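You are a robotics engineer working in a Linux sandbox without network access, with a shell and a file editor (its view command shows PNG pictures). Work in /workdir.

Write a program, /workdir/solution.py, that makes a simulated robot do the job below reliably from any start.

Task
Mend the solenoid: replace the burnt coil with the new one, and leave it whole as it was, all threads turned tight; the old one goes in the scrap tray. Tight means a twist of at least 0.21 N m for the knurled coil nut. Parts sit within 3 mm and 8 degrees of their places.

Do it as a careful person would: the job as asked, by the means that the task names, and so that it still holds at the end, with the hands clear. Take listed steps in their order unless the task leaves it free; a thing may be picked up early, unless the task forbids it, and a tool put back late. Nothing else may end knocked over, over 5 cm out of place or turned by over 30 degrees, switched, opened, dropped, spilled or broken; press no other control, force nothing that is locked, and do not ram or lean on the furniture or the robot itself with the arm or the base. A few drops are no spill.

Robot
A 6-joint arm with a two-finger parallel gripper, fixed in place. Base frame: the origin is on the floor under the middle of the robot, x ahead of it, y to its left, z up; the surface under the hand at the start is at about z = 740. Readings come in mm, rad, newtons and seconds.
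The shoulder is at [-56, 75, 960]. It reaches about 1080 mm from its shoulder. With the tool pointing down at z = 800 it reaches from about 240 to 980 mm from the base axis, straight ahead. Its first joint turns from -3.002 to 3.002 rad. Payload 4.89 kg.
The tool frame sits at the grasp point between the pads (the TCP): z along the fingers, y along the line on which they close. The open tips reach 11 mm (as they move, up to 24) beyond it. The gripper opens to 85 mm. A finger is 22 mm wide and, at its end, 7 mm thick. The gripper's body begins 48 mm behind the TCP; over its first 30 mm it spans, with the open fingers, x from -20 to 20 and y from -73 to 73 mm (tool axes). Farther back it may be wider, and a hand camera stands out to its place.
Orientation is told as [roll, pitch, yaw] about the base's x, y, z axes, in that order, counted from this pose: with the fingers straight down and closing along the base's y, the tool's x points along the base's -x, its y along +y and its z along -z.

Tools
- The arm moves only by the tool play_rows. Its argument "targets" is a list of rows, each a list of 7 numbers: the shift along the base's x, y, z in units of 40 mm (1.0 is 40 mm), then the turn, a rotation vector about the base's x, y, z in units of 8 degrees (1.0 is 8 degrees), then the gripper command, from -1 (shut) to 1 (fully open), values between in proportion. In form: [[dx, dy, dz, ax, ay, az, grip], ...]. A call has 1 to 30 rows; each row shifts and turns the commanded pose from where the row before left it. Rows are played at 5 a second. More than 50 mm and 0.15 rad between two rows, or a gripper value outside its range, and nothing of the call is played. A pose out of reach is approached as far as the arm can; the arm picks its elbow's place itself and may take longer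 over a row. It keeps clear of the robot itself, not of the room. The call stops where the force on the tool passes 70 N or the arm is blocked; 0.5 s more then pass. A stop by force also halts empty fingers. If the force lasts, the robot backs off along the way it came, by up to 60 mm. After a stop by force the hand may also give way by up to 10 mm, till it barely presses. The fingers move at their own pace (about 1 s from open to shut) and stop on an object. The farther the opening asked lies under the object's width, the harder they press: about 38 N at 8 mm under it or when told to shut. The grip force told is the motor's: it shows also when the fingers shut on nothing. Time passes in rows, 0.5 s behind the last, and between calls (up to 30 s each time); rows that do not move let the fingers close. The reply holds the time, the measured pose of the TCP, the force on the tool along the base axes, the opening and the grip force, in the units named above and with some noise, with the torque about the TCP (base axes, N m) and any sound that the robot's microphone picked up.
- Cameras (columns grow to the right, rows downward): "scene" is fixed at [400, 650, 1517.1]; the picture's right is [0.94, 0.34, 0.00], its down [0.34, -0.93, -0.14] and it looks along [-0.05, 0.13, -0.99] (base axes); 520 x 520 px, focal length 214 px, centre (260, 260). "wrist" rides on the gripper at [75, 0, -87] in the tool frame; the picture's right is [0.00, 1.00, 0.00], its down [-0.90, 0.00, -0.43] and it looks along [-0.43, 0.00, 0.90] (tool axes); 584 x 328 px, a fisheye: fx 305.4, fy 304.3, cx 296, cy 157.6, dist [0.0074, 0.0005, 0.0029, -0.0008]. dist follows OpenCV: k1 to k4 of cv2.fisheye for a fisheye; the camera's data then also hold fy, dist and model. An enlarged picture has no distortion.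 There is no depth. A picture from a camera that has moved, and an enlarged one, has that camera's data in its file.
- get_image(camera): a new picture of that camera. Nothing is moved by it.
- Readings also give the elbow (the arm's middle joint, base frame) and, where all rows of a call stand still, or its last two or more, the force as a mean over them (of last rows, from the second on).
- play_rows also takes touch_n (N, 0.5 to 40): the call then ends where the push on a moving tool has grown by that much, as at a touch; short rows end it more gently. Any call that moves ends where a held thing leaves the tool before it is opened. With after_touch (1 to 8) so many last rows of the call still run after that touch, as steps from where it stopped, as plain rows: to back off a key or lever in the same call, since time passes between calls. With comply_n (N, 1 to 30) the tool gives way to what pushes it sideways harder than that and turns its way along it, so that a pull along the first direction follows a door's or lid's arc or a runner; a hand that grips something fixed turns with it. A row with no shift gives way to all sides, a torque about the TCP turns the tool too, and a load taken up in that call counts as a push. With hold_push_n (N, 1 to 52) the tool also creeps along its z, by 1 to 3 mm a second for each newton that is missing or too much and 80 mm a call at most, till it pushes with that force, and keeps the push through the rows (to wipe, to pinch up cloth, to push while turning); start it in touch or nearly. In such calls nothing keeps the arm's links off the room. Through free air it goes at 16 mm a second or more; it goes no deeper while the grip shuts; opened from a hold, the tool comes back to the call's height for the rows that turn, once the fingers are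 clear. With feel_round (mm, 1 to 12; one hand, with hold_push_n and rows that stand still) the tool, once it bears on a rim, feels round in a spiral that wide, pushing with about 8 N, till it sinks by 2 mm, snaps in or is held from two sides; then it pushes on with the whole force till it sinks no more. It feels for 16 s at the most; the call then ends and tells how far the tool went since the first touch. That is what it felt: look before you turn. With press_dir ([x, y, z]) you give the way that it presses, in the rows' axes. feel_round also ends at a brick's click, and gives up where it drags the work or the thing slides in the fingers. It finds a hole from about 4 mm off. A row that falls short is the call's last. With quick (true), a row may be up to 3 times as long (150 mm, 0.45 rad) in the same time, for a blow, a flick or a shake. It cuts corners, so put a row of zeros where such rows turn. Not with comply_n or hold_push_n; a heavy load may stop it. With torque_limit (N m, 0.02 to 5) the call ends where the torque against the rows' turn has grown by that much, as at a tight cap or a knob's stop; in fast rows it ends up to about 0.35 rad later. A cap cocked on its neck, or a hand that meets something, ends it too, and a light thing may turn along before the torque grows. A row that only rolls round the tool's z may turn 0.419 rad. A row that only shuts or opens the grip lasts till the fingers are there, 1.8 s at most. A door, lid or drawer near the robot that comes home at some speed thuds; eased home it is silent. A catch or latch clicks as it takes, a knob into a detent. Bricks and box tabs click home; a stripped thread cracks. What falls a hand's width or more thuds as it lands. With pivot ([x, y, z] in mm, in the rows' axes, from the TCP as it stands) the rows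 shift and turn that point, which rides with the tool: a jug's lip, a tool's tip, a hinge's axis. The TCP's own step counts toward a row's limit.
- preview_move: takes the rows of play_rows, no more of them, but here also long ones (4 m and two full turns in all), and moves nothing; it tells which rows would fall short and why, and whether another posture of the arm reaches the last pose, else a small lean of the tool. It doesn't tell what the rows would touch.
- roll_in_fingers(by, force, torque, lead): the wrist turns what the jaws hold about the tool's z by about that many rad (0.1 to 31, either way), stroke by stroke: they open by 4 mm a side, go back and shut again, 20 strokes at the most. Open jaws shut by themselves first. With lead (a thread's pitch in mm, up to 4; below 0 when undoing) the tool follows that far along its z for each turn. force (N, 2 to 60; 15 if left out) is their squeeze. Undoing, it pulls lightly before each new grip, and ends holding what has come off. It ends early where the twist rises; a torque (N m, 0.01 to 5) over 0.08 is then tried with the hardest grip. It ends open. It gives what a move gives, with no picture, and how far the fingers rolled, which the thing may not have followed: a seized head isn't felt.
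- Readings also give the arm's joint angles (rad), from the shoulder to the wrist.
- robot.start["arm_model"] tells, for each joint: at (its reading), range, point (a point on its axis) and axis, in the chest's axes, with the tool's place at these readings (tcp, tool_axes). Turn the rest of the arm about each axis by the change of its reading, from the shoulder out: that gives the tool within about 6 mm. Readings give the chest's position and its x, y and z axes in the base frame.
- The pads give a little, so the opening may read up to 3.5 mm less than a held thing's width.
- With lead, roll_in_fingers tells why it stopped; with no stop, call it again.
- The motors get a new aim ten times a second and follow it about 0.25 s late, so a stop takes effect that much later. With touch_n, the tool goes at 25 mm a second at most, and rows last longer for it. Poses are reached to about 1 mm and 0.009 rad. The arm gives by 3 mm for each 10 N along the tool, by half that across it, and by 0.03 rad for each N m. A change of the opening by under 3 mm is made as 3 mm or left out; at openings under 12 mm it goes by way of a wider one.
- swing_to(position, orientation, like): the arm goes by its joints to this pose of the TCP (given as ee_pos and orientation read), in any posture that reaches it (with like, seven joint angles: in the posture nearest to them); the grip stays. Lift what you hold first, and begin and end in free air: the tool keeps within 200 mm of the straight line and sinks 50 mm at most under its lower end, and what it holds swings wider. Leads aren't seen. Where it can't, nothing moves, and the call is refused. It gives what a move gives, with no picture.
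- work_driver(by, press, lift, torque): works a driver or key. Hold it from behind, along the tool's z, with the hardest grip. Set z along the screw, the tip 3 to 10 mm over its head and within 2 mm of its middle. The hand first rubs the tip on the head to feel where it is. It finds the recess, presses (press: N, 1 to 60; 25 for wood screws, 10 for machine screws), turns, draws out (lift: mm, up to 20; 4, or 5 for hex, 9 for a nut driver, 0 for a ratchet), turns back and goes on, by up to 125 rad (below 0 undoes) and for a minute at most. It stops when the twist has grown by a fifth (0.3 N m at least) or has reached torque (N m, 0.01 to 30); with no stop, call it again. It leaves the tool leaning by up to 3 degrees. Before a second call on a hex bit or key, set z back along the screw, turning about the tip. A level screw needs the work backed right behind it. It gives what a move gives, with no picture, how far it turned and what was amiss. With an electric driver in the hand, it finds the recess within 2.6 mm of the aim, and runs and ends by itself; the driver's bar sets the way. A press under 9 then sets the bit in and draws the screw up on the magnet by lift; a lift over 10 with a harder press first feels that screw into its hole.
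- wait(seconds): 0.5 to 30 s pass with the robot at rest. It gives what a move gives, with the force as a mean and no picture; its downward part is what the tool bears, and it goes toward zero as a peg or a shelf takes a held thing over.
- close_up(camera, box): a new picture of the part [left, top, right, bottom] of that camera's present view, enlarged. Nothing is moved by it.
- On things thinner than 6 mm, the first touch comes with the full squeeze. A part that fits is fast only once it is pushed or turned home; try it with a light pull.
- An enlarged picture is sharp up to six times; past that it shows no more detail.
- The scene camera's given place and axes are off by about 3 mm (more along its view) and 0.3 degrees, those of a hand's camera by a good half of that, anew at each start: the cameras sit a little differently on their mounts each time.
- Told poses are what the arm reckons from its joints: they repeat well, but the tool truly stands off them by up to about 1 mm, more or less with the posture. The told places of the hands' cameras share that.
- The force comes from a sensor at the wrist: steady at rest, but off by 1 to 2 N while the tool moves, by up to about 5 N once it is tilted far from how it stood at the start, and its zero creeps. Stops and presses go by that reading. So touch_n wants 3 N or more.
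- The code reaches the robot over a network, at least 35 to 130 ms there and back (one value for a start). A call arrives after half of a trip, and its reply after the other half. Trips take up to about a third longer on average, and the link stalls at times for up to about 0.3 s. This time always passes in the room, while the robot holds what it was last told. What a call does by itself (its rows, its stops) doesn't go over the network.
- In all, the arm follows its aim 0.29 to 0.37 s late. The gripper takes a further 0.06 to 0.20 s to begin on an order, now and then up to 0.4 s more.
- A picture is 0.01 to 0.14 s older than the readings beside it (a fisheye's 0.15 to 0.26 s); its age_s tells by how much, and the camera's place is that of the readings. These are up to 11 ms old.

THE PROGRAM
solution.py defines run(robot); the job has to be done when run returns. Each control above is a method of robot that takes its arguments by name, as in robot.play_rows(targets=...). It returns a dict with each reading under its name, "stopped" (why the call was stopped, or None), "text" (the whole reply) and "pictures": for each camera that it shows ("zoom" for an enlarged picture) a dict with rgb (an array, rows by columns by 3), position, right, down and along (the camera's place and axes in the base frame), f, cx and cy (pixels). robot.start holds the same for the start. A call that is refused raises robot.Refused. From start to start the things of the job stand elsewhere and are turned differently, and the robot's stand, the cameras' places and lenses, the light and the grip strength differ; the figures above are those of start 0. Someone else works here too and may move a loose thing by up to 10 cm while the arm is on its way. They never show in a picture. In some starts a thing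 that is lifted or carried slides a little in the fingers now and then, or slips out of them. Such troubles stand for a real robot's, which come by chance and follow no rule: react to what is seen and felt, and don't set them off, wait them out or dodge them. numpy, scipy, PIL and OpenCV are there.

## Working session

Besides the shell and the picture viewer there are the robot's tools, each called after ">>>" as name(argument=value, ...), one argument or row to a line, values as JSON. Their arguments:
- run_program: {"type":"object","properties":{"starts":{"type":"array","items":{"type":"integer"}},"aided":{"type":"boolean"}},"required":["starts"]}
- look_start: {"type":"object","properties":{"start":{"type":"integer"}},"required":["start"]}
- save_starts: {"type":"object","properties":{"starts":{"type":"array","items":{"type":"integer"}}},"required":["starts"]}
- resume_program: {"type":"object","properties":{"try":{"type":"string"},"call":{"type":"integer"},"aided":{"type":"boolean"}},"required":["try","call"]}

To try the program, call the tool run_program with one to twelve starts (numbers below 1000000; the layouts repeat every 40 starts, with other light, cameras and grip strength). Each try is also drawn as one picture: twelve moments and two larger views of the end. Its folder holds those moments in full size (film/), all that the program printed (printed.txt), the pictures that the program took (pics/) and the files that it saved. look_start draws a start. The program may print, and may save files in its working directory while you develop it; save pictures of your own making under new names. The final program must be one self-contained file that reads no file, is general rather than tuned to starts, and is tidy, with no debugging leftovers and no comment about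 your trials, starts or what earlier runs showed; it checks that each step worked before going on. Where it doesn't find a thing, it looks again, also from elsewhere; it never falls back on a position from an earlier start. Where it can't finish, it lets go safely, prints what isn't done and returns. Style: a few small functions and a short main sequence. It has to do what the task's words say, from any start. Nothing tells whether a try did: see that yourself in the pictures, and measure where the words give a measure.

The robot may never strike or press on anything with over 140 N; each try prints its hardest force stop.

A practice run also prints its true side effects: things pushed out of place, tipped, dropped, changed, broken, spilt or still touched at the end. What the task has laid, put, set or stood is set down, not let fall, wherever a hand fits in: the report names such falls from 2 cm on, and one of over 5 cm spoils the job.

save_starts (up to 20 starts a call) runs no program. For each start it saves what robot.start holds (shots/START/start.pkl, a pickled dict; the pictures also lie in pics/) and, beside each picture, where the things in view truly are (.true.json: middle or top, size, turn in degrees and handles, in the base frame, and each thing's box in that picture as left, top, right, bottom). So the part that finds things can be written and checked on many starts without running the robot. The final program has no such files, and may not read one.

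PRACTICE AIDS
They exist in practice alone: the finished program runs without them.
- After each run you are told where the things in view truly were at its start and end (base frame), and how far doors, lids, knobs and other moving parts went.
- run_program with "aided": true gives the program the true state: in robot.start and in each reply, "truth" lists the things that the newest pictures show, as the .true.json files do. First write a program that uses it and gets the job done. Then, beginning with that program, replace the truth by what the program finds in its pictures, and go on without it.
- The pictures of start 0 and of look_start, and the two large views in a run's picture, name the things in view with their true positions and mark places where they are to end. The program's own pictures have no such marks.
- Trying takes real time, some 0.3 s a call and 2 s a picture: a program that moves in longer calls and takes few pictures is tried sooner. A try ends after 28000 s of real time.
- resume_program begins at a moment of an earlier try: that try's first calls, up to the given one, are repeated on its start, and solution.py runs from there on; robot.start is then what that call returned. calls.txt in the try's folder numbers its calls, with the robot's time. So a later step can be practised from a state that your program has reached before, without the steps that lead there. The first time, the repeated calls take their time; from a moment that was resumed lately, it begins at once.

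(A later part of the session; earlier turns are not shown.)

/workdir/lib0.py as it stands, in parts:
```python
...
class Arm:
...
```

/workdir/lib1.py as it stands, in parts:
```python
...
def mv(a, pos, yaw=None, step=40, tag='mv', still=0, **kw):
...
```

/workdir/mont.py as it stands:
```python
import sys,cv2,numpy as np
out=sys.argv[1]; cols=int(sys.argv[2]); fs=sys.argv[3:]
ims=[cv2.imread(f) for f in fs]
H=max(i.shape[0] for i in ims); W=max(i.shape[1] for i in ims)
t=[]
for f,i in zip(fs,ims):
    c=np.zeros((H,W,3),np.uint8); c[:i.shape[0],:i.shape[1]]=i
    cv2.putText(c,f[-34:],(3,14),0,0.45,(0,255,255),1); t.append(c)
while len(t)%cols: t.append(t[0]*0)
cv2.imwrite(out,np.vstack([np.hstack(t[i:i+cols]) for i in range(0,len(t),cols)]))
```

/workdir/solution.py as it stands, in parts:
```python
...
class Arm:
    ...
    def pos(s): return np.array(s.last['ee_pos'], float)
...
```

```bash
cd /workdir; sed "s/'name': //; s/'size': [^]]*], //" runs/007_start0/printed.txt | cut -c1-140; tail -3 runs/007_start0/calls.txt
```

```text
grip38 99.0 [537.7, 607.7, 887.4] [0.0, -0.004, 3.025] [0.0, -0.1, -0.4] [0.02, 0.0, -0.01] 37.5 0.0 None {'mean force': [0.0, -0.21, -0.33]
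ret 101.9 [537.7, 607.8, 887.7] [0.0, 0.0, -1.378] [0.4, -0.5, 0.0] [0.06, 0.06, -0.01] 37.5 0.1 None {}
mv 102.8 [537.4, 609.0, 887.5] [0.0, 0.0, -1.377] [0.9, -0.2, 0.0] [0.02, 0.13, -0.01] 37.5 0.1 None {}
grip0 104.7 [537.0, 608.9, 887.5] [-0.002, 0.0, -1.375] [-1.6, -0.7, 0.2] [0.04, 0.19, 0.02] 27.5 37.4 None {'mean force': [-1.03, -0.52, 0.
undo 111.3 [537.3, 608.4, 888.9] [0.002, -0.002, 3.042] [0.2, 0.1, 4.5] [-0.01, 0.06, -0.05] 27.5 37.9 None {}
TRUTH {'knurled coil nut', 'centre': [537.0, 608.0, 869.0], 'yaw': -74.0, 'tilt': 0, 'foot_top_z': [863.0, 876.0]}
lift 112.9 [537.3, 608.4, 889.0] [0.001, -0.002, 3.039] [-0.3, -0.8, -2.5] [0.01, 0.02, 0.01] 27.5 37.7 stopped in row 5: the force on the t
grip38 114.6 [537.3, 608.5, 889.0] [0.001, -0.002, 3.039] [0.0, -0.2, -0.3] [0.03, -0.01, -0.01] 37.5 0.1 None {'mean force': [0.08, -0.25, 
ret 117.5 [537.1, 608.5, 889.0] [-0.004, -0.004, -1.368] [0.2, -0.3, 0.0] [0.05, 0.03, -0.01] 37.5 0.1 None {}
mv 118.4 [537.1, 608.5, 889.1] [-0.004, -0.004, -1.366] [0.4, -0.5, 0.0] [0.07, 0.05, -0.02] 37.5 0.1 None {}
grip0 120.3 [536.9, 608.4, 889.2] [-0.005, -0.004, -1.366] [-1.2, -0.5, -0.1] [0.04, 0.01, -0.01] 28.0 38.0 None {'mean force': [-0.53, -0.4
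undo 127.0 [536.7, 608.3, 890.3] [-0.003, -0.002, 3.046] [-0.9, -0.5, 4.3] [0.04, 0.01, -0.03] 28.0 37.7 None {}
TRUTH {'knurled coil nut', 'centre': [537.0, 608.0, 870.0], 'yaw': 178.0, 'tilt': 0, 'foot_top_z': [864.0, 877.0]}
lift 128.6 [536.7, 608.3, 890.3] [-0.001, -0.002, 3.042] [-0.5, -0.9, -1.8] [0.02, 0.01, 0.02] 28.0 37.5 stopped in row 5: the force on the 
grip38 130.0 [536.7, 608.3, 890.3] [-0.001, -0.002, 3.042] [0.0, -0.4, -0.2] [0.06, 0.01, 0.0] 38.0 0.1 None {'mean force': [-0.05, -0.32, -
ret 132.9 [536.9, 607.8, 890.5] [0.0, -0.002, -1.358] [-0.2, -0.5, -0.5] [0.07, -0.03, -0.02] 38.0 0.0 None {}
mv 133.8 [538.0, 608.2, 889.5] [0.0, 0.0, -1.354] [0.4, -0.4, -0.2] [0.06, 0.05, -0.01] 38.0 0.0 None {}
grip0 135.5 [536.9, 608.0, 889.5] [-0.004, -0.002, -1.355] [-2.3, -2.3, 0.4] [0.12, 0.09, 0.0] 28.0 37.6 None {'mean force': [-2.11, -1.52, 
undo 142.2 [536.8, 608.1, 890.4] [-0.002, -0.003, 3.058] [-4.0, -0.1, 0.0] [0.06, 0.02, 0.0] 28.0 37.8 None {}
TRUTH {'knurled coil nut', 'centre': [538.0, 608.0, 871.0], 'yaw': 71.0, 'tilt': 0, 'foot_top_z': [864.0, 877.0]}
lift 144.5 [538.1, 608.9, 905.5] [-0.002, -0.002, 3.053] [-0.7, -0.6, -1.7] [0.09, -0.09, -0.01] 28.0 37.6 None {}
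TRUTH {'knurled coil nut', 'centre': [539.0, 609.0, 886.0], 'yaw': 70.0, 'tilt': 0, 'foot_top_z': [880.0, 893.0]}
mv 148.6 [537.8, 608.3, 915.8] [-0.005, 0.0, 0.787] [-0.1, -0.4, -0.9] [0.06, -0.03, -0.01] 28.0 38.3 None {}
mv 150.1 [445.0, 516.1, 914.5] [-0.003, -0.004, 0.78] [-0.5, -0.4, -0.5] [0.06, -0.07, -0.01] 0.0 17.9 stopped in row 4: the held thing left
mv 151.6 [445.5, 516.3, 778.1] [-0.003, -0.004, 0.78] [-0.7, -0.9, -0.1] [0.12, -0.1, 0.01] 0.0 30.2 None {}
mv 153.6 [445.7, 516.1, 763.6] [-0.003, -0.004, 0.78] [0.1, -0.4, -0.2] [0.06, 0.0, 0.0] 0.0 30.6 stopped in row 7: the force on the tool ch
grip45 155.5 [445.8, 516.1, 763.8] [-0.003, -0.004, 0.78] [-0.2, -0.4, -0.1] [0.07, -0.04, 0.0] 44.8 0.0 None {'mean force': [-0.29, -0.55, 
TRUTH {'knurled coil nut', 'centre': [475.0, 542.0, 746.0], 'yaw': -64.0, 'tilt': 0, 'foot_top_z': [740.0, 753.0]}
mv 156.4 [445.4, 516.1, 794.5] [-0.003, -0.004, 0.78] [-0.4, -0.4, -1.1] [0.06, -0.05, 0.0] 44.8 0.1 None {}
mv 157.8 [445.2, 516.2, 910.4] [-0.003, -0.004, 0.78] [-0.3, -0.3, -0.3] [0.06, -0.05, -0.02] 60.0 0.0 None {}
mv 159.3 [536.7, 608.5, 909.6] [-0.003, 0.0, 0.78] [0.3, -0.4, -0.6] [0.07, 0.03, -0.01] 60.0 0.1 None {}
mv 160.8 [537.9, 608.1, 850.3] [-0.004, -0.002, 0.789] [-0.3, -0.5, -0.2] [0.09, -0.05, 0.01] 60.0 0.0 None {}
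grip0 162.9 [537.3, 608.3, 850.5] [-0.002, -0.004, 0.789] [-1.2, 2.8, -0.3] [0.0, -0.07, -0.01] 40.0 36.3 None {'mean force': [-0.8, 1.28, -
mv 166.3 [538.1, 607.6, 915.1] [-0.002, -0.004, 0.789] [-0.3, -1.0, -2.8] [0.14, -0.04, -0.02] 40.0 37.0 None {}
TRUTH {'burnt coil', 'centre': [533.0, 602.0, 897.0], 'yaw': -45.0, 'tilt': 0, 'foot_top_z': [875.0, 919.0]}
mv 168.3 [699.7, 473.4, 915.5] [0.0, -0.002, 0.789] [-0.2, -0.2, -2.1] [0.01, -0.04, -0.01] 40.0 37.3 None {}
mv 169.6 [700.7, 474.9, 799.7] [-0.002, -0.003, 0.789] [-0.2, -0.4, -2.3] [0.05, -0.02, 0.01] 40.0 37.3 None {}
mv 171.7 [699.8, 473.7, 784.5] [-0.002, -0.003, 0.789] [0.0, -0.5, -0.4] [0.11, -0.02, 0.0] 40.0 37.5 stopped in row 8: the force on the too
grip60 173.6 [699.8, 473.7, 784.6] [-0.002, -0.003, 0.789] [-0.3, -0.5, 0.2] [0.08, -0.04, 0.0] 60.8 0.1 None {'mean force': [-0.24, -0.46, 
TRUTH {'burnt coil', 'centre': [695.0, 468.0, 766.0], 'yaw': -45.0, 'tilt': 0, 'foot_top_z': [744.0, 788.0]}
mv 175.1 [699.7, 474.6, 920.1] [-0.002, -0.003, 0.789] [-0.4, -0.4, 0.3] [0.07, -0.06, -0.02] 60.5 0.0 None {}
mv 179.4 [271.7, 770.3, 919.6] [-0.002, 0.0, 3.068] [-0.1, -0.2, -0.3] [0.04, -0.03, -0.01] 60.8 0.0 None {}
mv 180.7 [270.3, 770.8, 829.9] [-0.002, 0.0, 3.066] [0.3, 0.0, -0.7] [0.0, 0.04, -0.01] 60.8 0.1 None {}
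mv 182.2 [270.4, 770.5, 779.4] [-0.002, 0.0, 3.066] [-0.5, 0.0, 0.1] [0.0, -0.07, 0.01] 60.8 0.2 None {}
grip0 184.1 [270.4, 770.5, 779.5] [-0.002, 0.0, 3.066] [-0.6, 0.2, -0.1] [0.0, -0.06, 0.0] 40.0 37.8 None {'mean force': [-0.34, -0.22, -0.0
mv 185.5 [270.8, 769.6, 915.5] [-0.003, -0.005, 3.066] [-0.6, -0.1, -0.3] [0.02, -0.08, -0.02] 18.8 1.0 stopped in row 4: the held thing lef
TRUTH {'new coil', 'centre': [276.0, 857.0, 760.0], 'yaw': -79.0, 'tilt': 90, 'foot_top_z': [740.0, 780.0]}
mv 189.7 [538.5, 608.0, 915.3] [-0.003, -0.007, 0.785] [-0.9, -0.3, 0.0] [0.03, -0.14, -0.01] 0.0 27.3 None {}
TRUTH {'new coil', 'centre': [276.0, 857.0, 760.0], 'yaw': -79.0, 'tilt': 90, 'foot_top_z': [740.0, 780.0]}
ins 191.4 [538.2, 608.3, 905.3] [-0.003, -0.007, 0.787] [-0.7, -0.2, -0.1] [0.03, -0.11, 0.0] 0.0 27.1 None {}
ins 192.9 [538.2, 608.2, 895.7] [-0.003, -0.007, 0.787] [-0.4, 0.3, -0.3] [-0.04, -0.06, 0.0] 0.0 27.2 None {}
ins 194.4 [538.3, 608.4, 888.4] [-0.004, -0.007, 0.789] [-1.7, -0.8, 5.0] [-0.02, -0.08, -0.01] 0.0 27.0 None {}
ins 195.6 [538.3, 608.4, 888.4] [-0.003, -0.007, 0.787] [-0.5, -0.2, 0.9] [0.08, -0.13, 0.0] 0.0 27.9 stopped in row 4: the force on the too
TRUTH {'new coil', 'centre': [276.0, 857.0, 760.0], 'yaw': -79.0, 'tilt': 90, 'foot_top_z': [740.0, 780.0]}
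grip60 197.8 [538.3, 608.3, 888.4] [-0.003, -0.007, 0.787] [-0.8, 0.0, -0.1] [0.01, -0.13, 0.0] 60.0 0.1 None {'mean force': [-0.62, 0.02, 0
TRUTH {'new coil', 'centre': [276.0, 857.0, 760.0], 'yaw': -79.0, 'tilt': 90, 'foot_top_z': [740.0, 780.0]}
mv 199.1 [537.1, 607.7, 914.8] [0.0, 0.0, 0.787] [-0.6, -0.5, -0.3] [0.07, -0.09, -0.02] 60.0 0.0 None {}
mv 200.4 [475.1, 541.9, 915.0] [0.0, -0.002, 0.787] [-0.1, -0.4, 0.1] [0.07, 0.0, 0.0] 45.2 0.2 None {}
mv 201.9 [475.2, 542.2, 790.4] [0.0, 0.002, 0.789] [-0.5, -0.1, -0.3] [0.03, -0.08, 0.0] 45.2 0.1 None {}
mv 203.4 [474.9, 542.2, 766.3] [0.0, 0.002, 0.789] [-0.3, 0.2, 0.2] [-0.02, -0.05, 0.0] 45.2 0.0 None {}
grip0 205.3 [474.9, 542.2, 766.4] [0.0, 0.002, 0.787] [-0.5, 0.0, 0.4] [-0.02, -0.1, -0.01] 28.0 37.9 None {'mean force': [-0.58, -0.07, 0.3
mv 206.8 [475.3, 541.1, 904.6] [0.0, 0.002, 0.789] [-0.4, -0.1, -0.4] [0.01, -0.07, -0.01] 28.0 38.0 None {}
mv 210.8 [537.5, 609.0, 904.5] [-0.005, -0.002, 2.981] [-1.1, -0.3, -0.5] [0.05, -0.17, -0.01] 28.0 37.7 None {}
TRUTH {'knurled coil nut', 'centre': [539.0, 609.0, 885.0], 'yaw': 61.0, 'tilt': 0, 'foot_top_z': [878.0, 892.0]}
on 213.5 [537.0, 608.3, 890.8] [-0.004, -0.003, 2.979] [-0.7, -2.0, -2.2] [0.02, 0.04, -0.02] 28.0 37.5 stopped in row 10: the force on the 
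TRUTH {'knurled coil nut', 'centre': [537.0, 608.0, 871.0], 'yaw': 62.0, 'tilt': 0, 'foot_top_z': [864.0, 877.0]}
125 210.9 s get_image
126 213.5 s play_rows
127 213.6 s get_image
```

```bash
cd /workdir/runs/007_start0; grep "held thing" printed.txt | cut -c100-420 | head -1; python3 ../../mont.py ../../v/m1.png 3 x_ez.png x_fz.png x_oz.png x_h.png x_i.png x_k.png
```

```text
7.9 stopped in row 4: the held thing left the tool; the commanded pose is now the measured one {'heard': 'thud', 'stopped in row 4': 'the held thing left the tool; the commanded pose is now the measured one'}
```

View /workdir/v/m1.png

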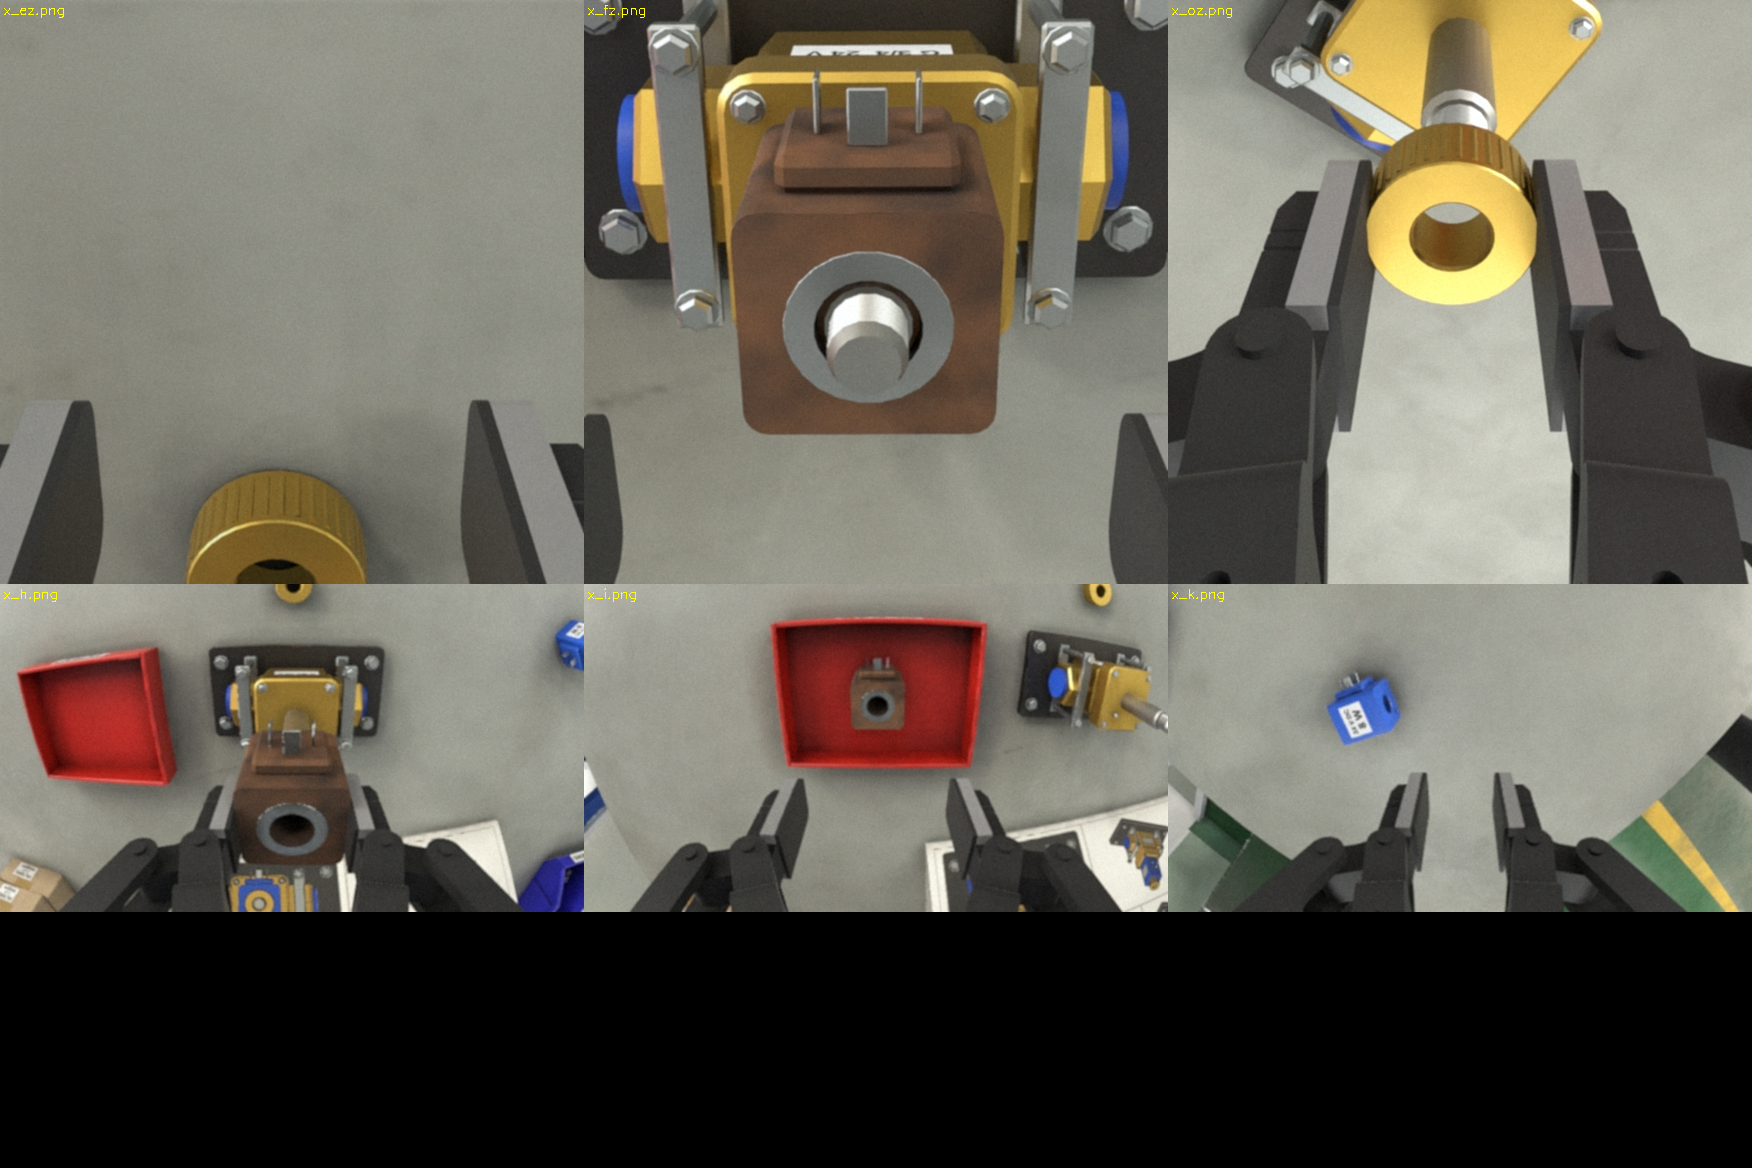

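```bash
cd /workdir/runs/007_start0; python3 -c "
import cv2,numpy as np
t=[cv2.resize(cv2.imread(f)[y:y+220,175:395],None,fx=2.6,fy=2.6,interpolation=cv2.INTER_CUBIC) for f,y in (('x_dz.png',100),('x_nz.png',100),('x_oz.png',100))]
cv2.imwrite('/workdir/v/m1.png',np.hstack(t))"
```

```text
(no output)
```

View /workdir/v/m1.png

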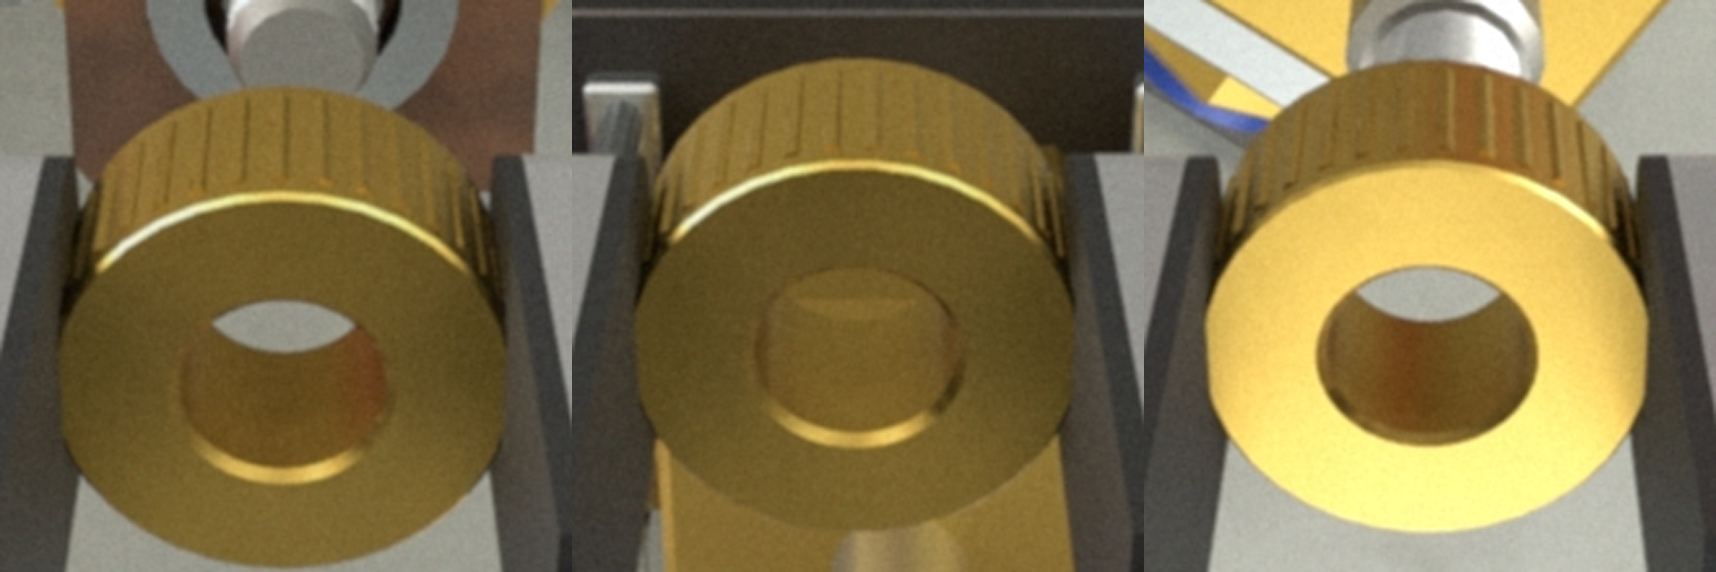

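```bash
cd /workdir; python3 -c "
import pickle,cv2,numpy as np
ims=[]
for s in range(20):
    d=pickle.load(open(f'shots/{s}/start.pkl','rb'))
    p=d['pictures']['wrist']
    im=cv2.resize(p['rgb'][:,:,::-1],None,fx=0.75,fy=0.75,interpolation=cv2.INTER_AREA)
    if s<5: print(p['rgb'].shape,p['f'],p['fy'],p['cx'],p['cy'],p['dist'],p['position']-d['ee_pos'])
    cv2.putText(im,str(s),(5,25),0,1,(0,255,255),2)
    ims.append(im)
cv2.imwrite('v/m1.png',np.vstack([np.hstack(ims[i*4:i*4+4]) for i in range(5)]))
"
```

```text
(328, 584, 3) 305.4 304.3 296.0 157.6 [ 0.0074  0.0005  0.0029 -0.0008] [-74.3  -1.   87.4]
(328, 584, 3) 305.4 304.3 296.0 157.6 [ 0.0074  0.0005  0.0029 -0.0008] [-74.1   0.   87.5]
(328, 584, 3) 305.4 304.3 296.0 157.6 [ 0.0074  0.0005  0.0029 -0.0008] [-75.2  -1.1  87.5]
(328, 584, 3) 305.4 304.3 296.0 157.6 [ 0.0074  0.0005  0.0029 -0.0008] [-76.   -0.4  87.3]
(328, 584, 3) 305.4 304.3 296.0 157.6 [ 0.0074  0.0005  0.0029 -0.0008] [-75.1   0.8  87.2]
```

View /workdir/v/m1.png

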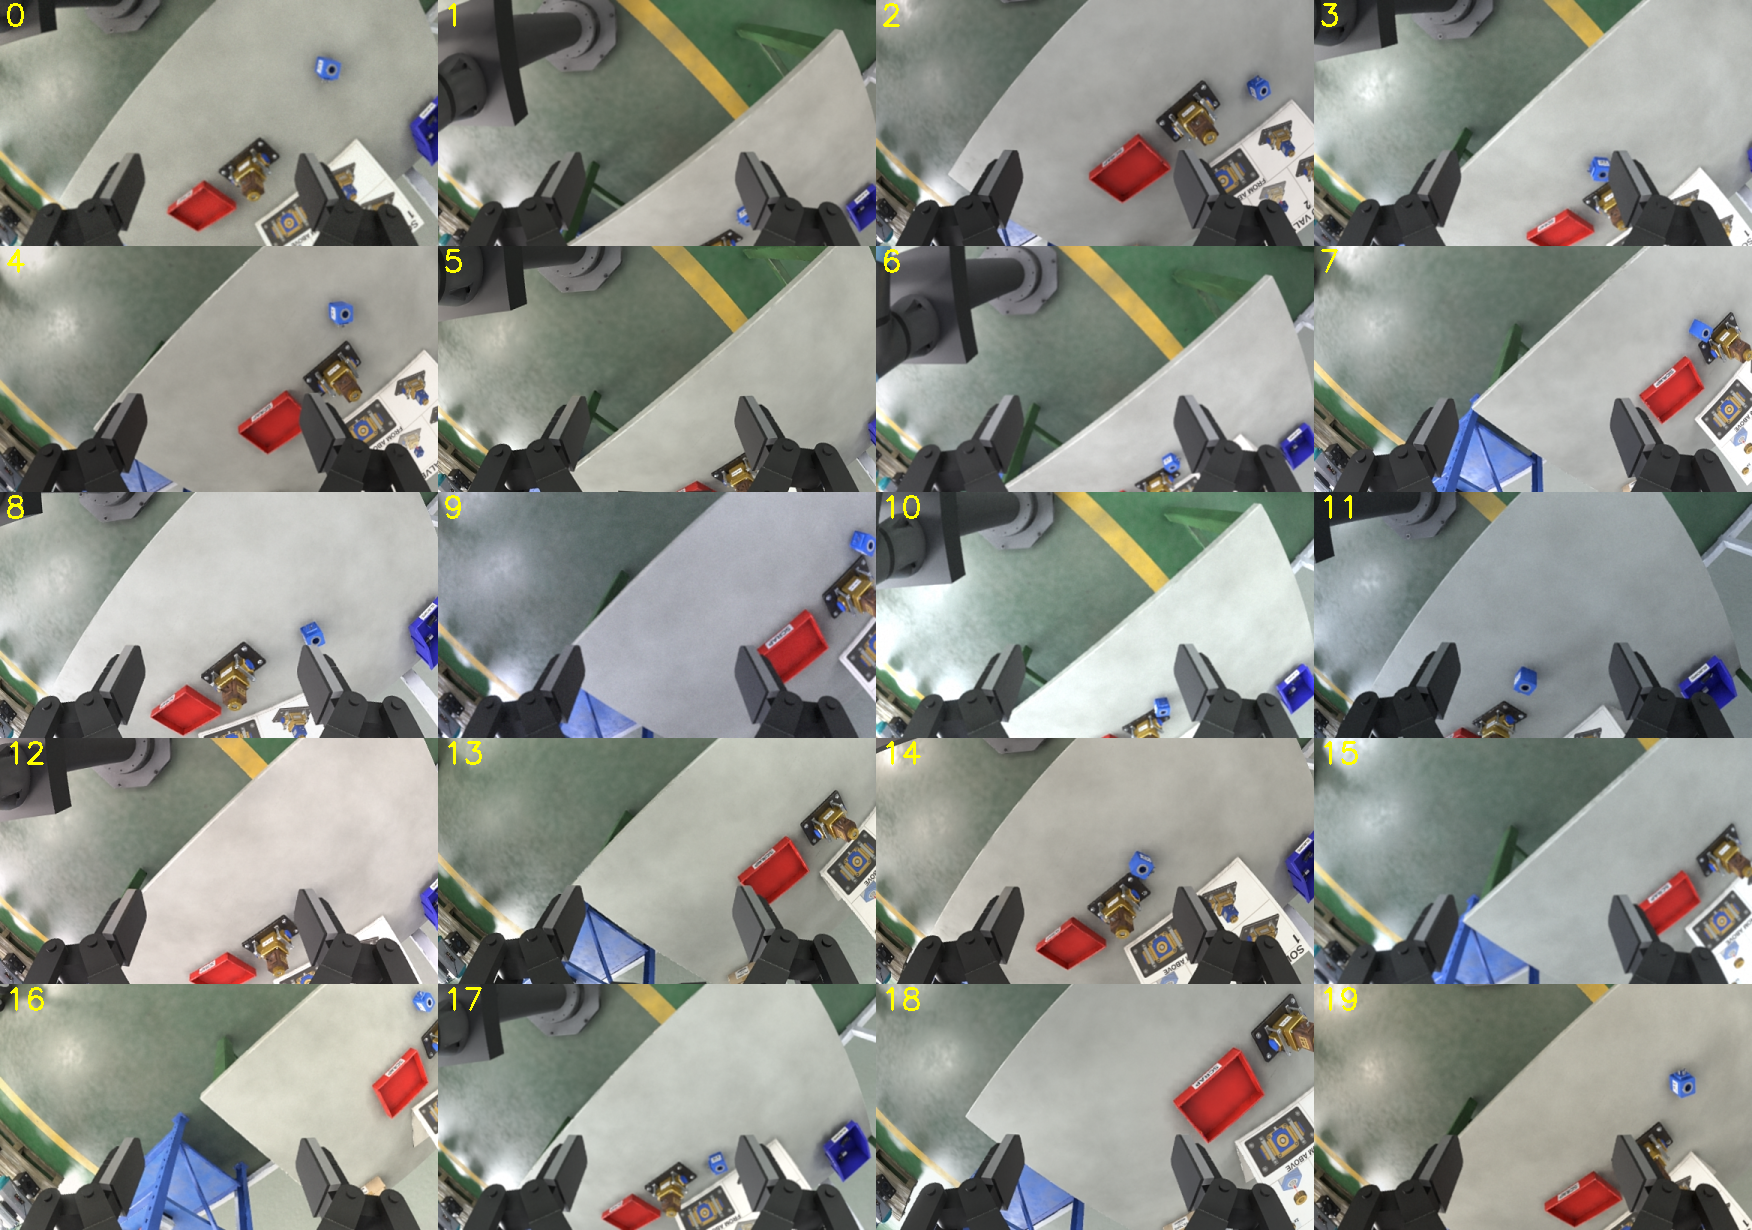

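```bash
cd /workdir; python3 -c "
import pickle
for s in (1,5,13,16):
    d=pickle.load(open(f'shots/{s}/start.pkl','rb')); print(d['chest position'],d['arm_model']['point'][0],d['joint angles'])
"; cat lib0.py lib1.py > solution.py; cat >> solution.py <<'EOF'
def run(robot):
    a = Arm(robot)
    mv(a, [380, 700, 950], 1.0)
    def pv(p, rv=(0,0,0)):
        d = (np.array(p) - a.pos) / 40
        r = robot.preview_move(targets=[list(d) + list(np.degrees(rv) / 8) + [1]])
        print(p, rv, {k: v for k, v in r.items()})
    pv([380, 700, 800]); pv([381.6, 876.4, 780]); pv([378, 866, 780]); pv([375, 858, 780]); pv([381.6, 876.4, 780], (0.05, -0.02, 0)); pv([381.6, 876.4, 780], (0.1, -0.04, 0)); pv([381.6, 976.4, 780])
    pv([380, 700, 800], (0,0,3.1))
EOF
```

```text
[0.2, -0.0, 959.9] [60.0, 0.0, 0.0] [1.314, -0.155, 0.0, 1.848, 1.693, 1.571, 1.314]
[0.1, 0.1, 960.2] [60.0, 0.0, 0.0] [0.972, -0.195, 0.0, 1.923, 1.726, 1.571, 0.972]
[0.0, 0.0, 959.9] [60.0, 0.0, 0.0] [0.134, -0.012, 0.0, 1.557, 1.545, 1.571, 0.134]
[0.0, -0.1, 960.1] [60.0, 0.0, 0.0] [-0.19, 0.079, 0.0, 1.459, 1.536, 1.571, -0.188]
```

>>> run_program(
  starts=[13],
)

```text
start 13: the program ran to its end; ended at 6 s after 9 calls; force stops 0; side effects: none; picture: runs/008_start13/film.png
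truly, at the start (base frame, mm): new coil middle [378.0, 883.0, 762.0], turned -151.0 degrees; knurled coil nut middle [573.0, 643.0, 860.0], turned -45.0 degrees; burnt coil middle [567.0, 638.0, 832.0], turned -45.0 degrees; scrap tray top [735.0, 509.0, 744.0], turned -45.0 degrees
truly, at the end (base frame, mm): new coil middle [378.0, 883.0, 762.0], turned -151.0 degrees; knurled coil nut middle [573.0, 643.0, 860.0], turned -45.0 degrees; burnt coil middle [567.0, 638.0, 832.0], turned -45.0 degrees; scrap tray top [735.0, 509.0, 744.0], turned -45.0 degrees; leaflet middle [640.0, 885.0, 873.0], turned -40.0 degrees
mv 4.6 [381.4, 700.2, 949.3] [0.002, -0.002, 1.002] [-0.7, -0.1, -0.3] [0.03, -0.09, 0.02] 85.1 0.0 None {}
[380, 700, 800] (0, 0, 0) {'stopped': None, 'text': 'every row is in reach', 'every row is in reach': '', 'pictures': {}}
[381.6, 876.4, 780] (0, 0, 0) {'stopped': None, 'text': 'would fall short: row 1 (row 1: joint 3 at its end (1 is at the shoulder); short by 12.0 mm and 0.0 rad; no clear posture reaches the last pose from here; it does with the tool turned by [0.506, 0.105, 0.0] rad about the base axes)', 'would fall short': 'row 1 (row 1: joint 3 at its end (1 is at the shoulder); short by 12.0 mm and 0.0 rad; no clear posture reaches the last pose from here; it does with the tool turned by [0.506, 0.105, 0.0] rad about the base axes)', 'pictures': {}}
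[378, 866, 780] (0, 0, 0) {'stopped': None, 'text': 'every row is in reach', 'every row is in reach': '', 'pictures': {}}
[375, 858, 780] (0, 0, 0) {'stopped': None, 'text': 'every row is in reach', 'every row is in reach': '', 'pictures': {}}
[381.6, 876.4, 780] (0.05, -0.02, 0) {'stopped': None, 'text': 'every row is in reach', 'every row is in reach': '', 'pictures': {}}
[381.6, 876.4, 780] (0.1, -0.04, 0) {'stopped': None, 'text': 'every row is in reach', 'every row is in reach': '', 'pictures': {}}
[381.6, 976.4, 780] (0, 0, 0) {'stopped': None, 'text': 'would fall short: row 1 (row 1: joint 3 at its end (1 is at the shoulder); short by 137.0 mm and 0.0 rad; no clear posture reaches the last pose from here)', 'would fall short': 'row 1 (row 1: joint 3 at its end (1 is at the shoulder); short by 137.0 mm and 0.0 rad; no clear posture reaches the last pose from here)', 'pictures': {}}
[380, 700, 800] (0, 0, 3.1) {'stopped': None, 'text': 'would fall short: row 1 (row 1: joint 6 at its end (1 is at the shoulder); short by 3.0 mm and 0.07 rad; no clear posture reaches the last pose from here; it does with the tool turned by [0.157, 0.209, 0.0] rad about the base axes)', 'would fall short': 'row 1 (row 1: joint 6 at its end (1 is at the shoulder); short by 3.0 mm and 0.07 rad; no clear posture reaches the last pose from here; it does with the tool turned by [0.157, 0.209, 0.0] rad about the base axes)', 'pictures': {}}
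```

```bash
mkdir -p /workdir/src; cd /workdir/src; cat > hand0.py <<'EOF'
import cv2
import numpy as np
from scipy.spatial.transform import Rotation

UP = np.array([0.0, 0.0, 1.0])
POINTING_DOWN = np.diag([-1.0, 1.0, -1.0])
STILL = np.zeros(6)


class Trouble(Exception):
    pass


class Slipped(Trouble):
    pass


def turn(vector):
    return Rotation.from_rotvec(vector).as_matrix()


def rotvec(matrix):
    return Rotation.from_matrix(matrix).as_rotvec()


def heading(angle):
    return np.array([np.cos(angle), np.sin(angle), 0.0])


def bearing(vector):
    return float(np.arctan2(vector[1], vector[0]))


def nearest(angle, to, period=2 * np.pi):
    return to + (angle - to + period / 2) % period - period / 2


def at_height(point, z):
    return np.array([point[0], point[1], z], float)


def tool_axes(yaw, tilt=(0, 0, 0)):
    return turn(tilt) @ turn(yaw * UP) @ POINTING_DOWN


def yaw_and_tilt(axes, near):
    cross = np.cross(-UP, axes[:, 2])
    sine = np.linalg.norm(cross)
    tilt = cross / max(sine, 1e-9) * np.arctan2(sine, -axes[2, 2])
    return nearest(bearing(-turn(-tilt) @ axes[:, 0]), near), tilt


class Hand:
    def __init__(self, robot):
        self.robot = robot
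        self.opening = 85.0
        self.take_reading(robot.start)
        self.aim, self.aim_axes = self.pos, self.axes

    def take_reading(self, reply):
        self.reading = reply
        self.pos = np.array(reply["ee_pos"], float)
        self.axes = Rotation.from_euler("xyz", reply["orientation"]).as_matrix() @ POINTING_DOWN
        self.width = reply["gripper_width"]
        self.force = np.array(reply.get("mean force", reply["force"]), float)
        self.twist = reply["ft_torque"][2]
        joints = reply["joint angles"]
        self.yaw, self.tilt = yaw_and_tilt(self.axes, joints[0] - joints[-1])

    def rows(self, steps):
        return [[*(s[:3] / 40), *(np.degrees(s[3:]) / 8), self.opening / 42.5 - 1] for s in np.array(steps, float)]

    def play(self, steps, **options):
        for first in range(0, len(steps), 30):
            part = np.array(steps[first:first + 30], float)
            reply = self.robot.play_rows(targets=self.rows(part), **options)
            self.take_reading(reply)
            for step in part:
                self.aim, self.aim_axes = self.aim + step[:3], turn(step[3:]) @ self.aim_axes
            shift, swing = self.pos - self.aim, rotvec(self.axes @ self.aim_axes.T)
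            self.aim = self.aim + shift * (1.0 if np.linalg.norm(shift) > 1.5 else 0.3)
            self.aim_axes = turn(swing * (1.0 if np.linalg.norm(swing) > 0.015 else 0.3)) @ self.aim_axes
            why = reply["stopped"] or ""
            if "left the tool" in why:
                raise Slipped("it slipped out of the fingers")
            if why:
                return True
        return False

    def path(self, to, yaw=None, tilt=(0, 0, 0), speed=150):
        yaw0, tilt0 = yaw_and_tilt(self.aim_axes, self.yaw)
        yaw = yaw0 if yaw is None else yaw
        shift, lean = np.asarray(to, float) - self.aim, np.asarray(tilt, float) - tilt0
        count = int(max(np.linalg.norm(shift) * 5 / speed, np.hypot(yaw - yaw0, np.linalg.norm(lean)) / 0.13)) + 1
        poses = [tool_axes(yaw0 + (yaw - yaw0) * s, tilt0 + lean * s) for s in np.linspace(0, 1, count + 1)]
        return [np.r_[shift / count, rotvec(b @ a.T)] for a, b in zip(poses, poses[1:])]

    def move(self, to, yaw=None, tilt=(0, 0, 0), speed=150, rest=0, **options):
        return self.play(self.path(to, yaw, tilt, speed) + [STILL] * rest, **options)

    def reaches(self, to, yaw=None, tilt=(0, 0, 0)):
        steps = self.path(to, yaw, tilt)
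        whole = np.r_[np.sum(steps, 0)[:3], rotvec(tool_axes(self.yaw if yaw is None else yaw, tilt) @ self.aim_axes.T)]
        return "would fall short" not in self.robot.preview_move(targets=self.rows(steps if len(steps) <= 30 else [whole]))

    def set_fingers(self, opening):
        self.opening = opening
        self.play([STILL] * 3)
EOF
cat > dev.py <<'EOF'


import pickle
class Logged:
    def __init__(s, robot):
        s._r = robot; s.start = robot.start; s.Refused = robot.Refused; s.n = 0; s.last = robot.start; s.tag = ''
    def __getattr__(s, name):
        def call(**kw):
            r = getattr(s._r, name)(**kw); s.n += 1
            if name in ('get_image', 'close_up'):
                p = r['pictures']['zoom' if name == 'close_up' else kw['camera']]
                q = dict(p); q['rgb'] = cv2.imencode('.png', p['rgb'])[1]
                pickle.dump(dict(pic=q, truth=r.get('truth'), pos=s.last['ee_pos'], ori=s.last['orientation'], width=s.last['gripper_width'], kw=kw), open(f'p{s.n:03d}_{s.tag}.pkl', 'wb'))
                print(f' #{s.n} {name} {s.tag} {kw}')
            elif name == 'preview_move':
                if 'would fall short' in r: print(f' #{s.n} preview', r['text'][:110])
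            else:
                s.last = r
                t = kw.get('targets')
                what = '' if t is None else f"n={len(t)} d={np.round(np.sum(t,0)[:3]*40,1).tolist()} r={np.round(np.radians(np.sum(t,0)[3:6]*8),2).tolist()}"
                skip = ('truth','stopped','text','time_s','ee_pos','orientation','force','mean force','ft_torque','gripper_width','grasp_force','joint angles','elbow','chest position','chest axes','pictures',"joints allow a turn about the tool's z of")
                more = {k: (r[k][:60] if isinstance(r[k], str) else r[k]) for k in r if k not in skip}
                print(f" #{s.n} {r['time_s']} {what} { {k: v for k, v in kw.items() if k != 'targets'} or ''} -> {r['ee_pos']} {r['orientation']} F{r.get('mean force', r['force'])} T{r['ft_torque']} w{r['gripper_width']} g{r['grasp_force']} {more or ''}")
            return r
        return call
EOF
cat > gather.py <<'EOF'


def true(h, name):
    h.robot.tag = 'truth'
    r = h.robot._r.get_image(camera='wrist')
    h.robot.n += 1
    for t in r['truth']:
        if t['name'] == name:
            print('TRUTH', name, t['centre'], t['yaw'], t['tilt'], t['foot_top_z']); return t
def fish(p, pt):
    q = np.array([p['right'], p['down'], p['along']]) @ (pt - p['position'])
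    r = np.hypot(q[0], q[1]); th = np.arctan2(r, q[2])
    return np.array([p['cx'], p['cy']]) + p['f'] * th * q[:2] / r, np.linalg.norm(q)
def snap(h, tag, pt=None, rad=45):
    h.robot.tag = tag
    p = h.robot.get_image(camera='wrist')['pictures']['wrist']
    if pt is None: return
    c, d = fish(p, pt); r = p['f'] * rad / d
    h.robot.tag = tag + 'z'
    h.robot.close_up(camera='wrist', box=[int(max(c[0]-r,0)), int(max(c[1]-r,0)), int(min(c[0]+r,584)), int(min(c[1]+r,328))])
def lean(h, p, yaw):
    ax = np.cross(heading(bearing(p)), UP)
    for a in np.radians([0, 3, 6, 9, 12, 16]):
        if h.reaches(p + 3 * heading(bearing(p)), yaw, ax * a): return ax * a
    return ax * a
def fallen(h, name):
    h.set_fingers(85); p = h.pos.copy(); h.move(at_height(p, 930), tilt=lean(h, at_height(p, 930), h.yaw))
    h.robot._r.wait(seconds=2); h.robot.n += 1
    snap(h, 'fall'); t = true(h, name); print('FELL from', p, name, t)
    c = np.array(t['centre'], float)
    for dy in (-1.6, 0, 1.6):
        y = bearing(c) + dy
        q = at_height(c, 890); h.move(q, y, lean(h, q, y), rest=2); snap(h, 'fallen_' + name[:3], c, 55)
    return t
def run(robot):
    h = Hand(Logged(robot))
    t = true(h, 'burnt coil'); y = np.radians(45); u = heading(y); v = heading(y + np.pi / 2)
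    c = np.array(t['centre'], float) + 7.5 * u
    ax = np.round((c @ u - 10) / 50) * 50 + 10, np.round(c @ v / 50) * 50
    axis = ax[0] * u + ax[1] * v; print('axis', axis, c)
    h.move(at_height(axis - 120 * u, 1080), y, rest=2); snap(h, 'survey')
    for dy in (0, -np.pi / 2, np.pi / 2):
        h.move(at_height(axis, 915), y + dy, rest=2); snap(h, 'valve', at_height(axis, 845), 50)
    h.set_fingers(40); h.move(at_height(axis, 915), y - 2.2)
    z = 880; h.move(at_height(axis, z), speed=80)
    for i in range(14):
        h.set_fingers(0)
        h.play([np.r_[0, 0, 0.041, 0, 0, 0.147]] * 30); z += 1.23
        if i >= 5 and not h.play([np.r_[0, 0, 2, 0, 0, 0]] * 8, touch_n=8): break
        h.set_fingers(38); h.play([np.r_[0, 0, 0, 0, 0, -0.401]] * 11); h.move(at_height(axis, z), y - 2.2)
    print('strokes', i + 1)
    spot = axis - 110 * u - 60 * v
    try:
        snap(h, 'heldnut', h.pos - 20 * UP, 25)
        h.move(at_height(spot, h.pos[2]), speed=100); h.move(at_height(spot, 775), speed=100)
        h.move(at_height(spot, 755), speed=15, touch_n=4); h.set_fingers(45); h.move(at_height(spot, 820), rest=2)
        snap(h, 'nut', at_height(spot, 746), 30)
    except Slipped: fallen(h, 'knurled coil nut')
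    h.move(at_height(h.pos, 905)); h.set_fingers(56); h.move(at_height(axis, 905), y, rest=2); snap(h, 'old', at_height(axis, 835), 50)
    h.move(at_height(axis, 850), speed=60); h.set_fingers(0)
    tray = axis - 170 * v + 10 * u
    try:
        h.move(at_height(axis, 915), speed=25, touch_n=25); h.move(at_height(axis - 90 * v, 915), speed=100); h.move(at_height(tray, 830), speed=100); h.move(at_height(tray, 795), speed=100)
        h.move(at_height(tray, 770), speed=15, touch_n=4); h.set_fingers(56); h.move(at_height(tray, 850), rest=2); snap(h, 'oldtray', at_height(tray, 766), 50)
    except Slipped: fallen(h, 'burnt coil')
    h.move(at_height(axis - 60 * u, 960), y, rest=2); snap(h, 'bare', at_height(axis, 830), 55)
    for attempt in range(3):
        t = true(h, 'new coil')
        if t['tilt'] > 5: return
        ty = np.radians(t['yaw']) + np.pi / 2; c = np.array(t['centre'], float) + 7.5 * heading(ty)
        q = at_height(c, 900); h.move(q, bearing(c), lean(h, q, bearing(c)), rest=2); snap(h, 'new', c, 55)
        t = true(h, 'new coil')
        ty = np.radians(t['yaw']) + np.pi / 2; c = np.array(t['centre'], float) + 7.5 * heading(ty)
        ty = nearest(ty, bearing(c) - 0.13)
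        if abs(ty - bearing(c) + 0.13) > 2.8: print('GAP'); return
        h.move(q, ty, lean(h, q, ty), rest=2); snap(h, 'new', c, 55)
        q = at_height(c, 835); tl = lean(h, q, ty); h.move(q, ty, tl, rest=2); snap(h, 'new', c, 50)
        t = true(h, 'new coil'); c2 = np.array(t['centre'], float) + 7.5 * heading(ty)
        if np.linalg.norm(c2 - c) > 2: print('MOVED', c, c2); h.move(at_height(c, 900), ty, lean(h, at_height(c, 900), ty)); continue
        if np.linalg.norm(tl) > 0: print('FAR'); return
        if h.move(at_height(c, 780), speed=25, touch_n=6): print('BUMP'); return
        h.set_fingers(0)
        try:
            h.move(at_height(c, 795), speed=50, rest=2); snap(h, 'heldnew', h.pos - 15 * UP, 45)
            h.move(at_height(c, 915), speed=100); h.move(at_height(axis, 915), y, speed=100, rest=2); snap(h, 'heldnew', h.pos - 15 * UP, 45)
            t = true(h, 'new coil'); c = np.array(t['centre'], float) + 7.5 * u
            d = at_height(axis - c, 0); dz = h.pos[2] - c[2]
            h.move(at_height(h.pos + d, 832 + dz - 5), speed=15, touch_n=12) if False else None
            h.move(at_height(h.pos + d, 893 + dz), speed=15)
            h.move(at_height(h.aim, 832 + dz - 8), speed=15, touch_n=12)
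            true(h, 'new coil'); h.set_fingers(56); h.move(at_height(axis, 905), speed=60, rest=2); snap(h, 'seated', at_height(axis, 835), 50); true(h, 'new coil')
            break
        except Slipped: fallen(h, 'new coil')
    else: return
    for attempt in range(3):
        t = true(h, 'knurled coil nut')
        if t is None: h.move(at_height(spot, 915), rest=2); t = true(h, 'knurled coil nut')
        if 5 < t['tilt'] < 175: return
        c = np.array(t['centre'], float)
        h.set_fingers(45); h.move(at_height(c, 905), y + 2.2); h.move(at_height(c, 810), rest=2); snap(h, 'nut', c, 30)
        if np.linalg.norm(np.array(true(h, 'knurled coil nut')['centre']) - c) > 2: print('MOVED NUT'); h.move(at_height(c, 905)); continue
        h.move(at_height(c, c[2] + 20), speed=25, touch_n=6); h.set_fingers(0)
        try:
            h.move(at_height(c, 900), speed=100); h.move(at_height(axis, 900), speed=100, rest=2); snap(h, 'heldnut', h.pos - 20 * UP, 25)
            t = true(h, 'knurled coil nut'); d = at_height(axis - t['centre'], 0)
            h.move(at_height(h.pos + d, 878), speed=8, touch_n=5); true(h, 'knurled coil nut')
            break
        except Slipped: fallen(h, 'knurled coil nut')
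    else: return
    for i in range(12):
        z0 = h.pos[2]
        stop = h.play([np.r_[0, 0, 0, 0, 0, -0.147]] * 30, hold_push_n=4, torque_limit=0.1)
        true(h, 'knurled coil nut')
        if stop: break
        z = h.pos[2]; h.set_fingers(38); h.move(at_height(axis, z), y + 2.2); h.set_fingers(0)
    h.play([STILL] * 3)
    for i in range(25):
        h.play([np.r_[0, 0, 0, 0, 0, -0.02], STILL, STILL])
        if abs(h.twist) > 0.3: break
    h.set_fingers(45); h.move(at_height(axis, 915), y, rest=2); snap(h, 'done', at_height(axis, 845), 50); true(h, 'knurled coil nut')
EOF
cat hand0.py dev.py gather.py > ../solution.py
```

```text
(no output)
```

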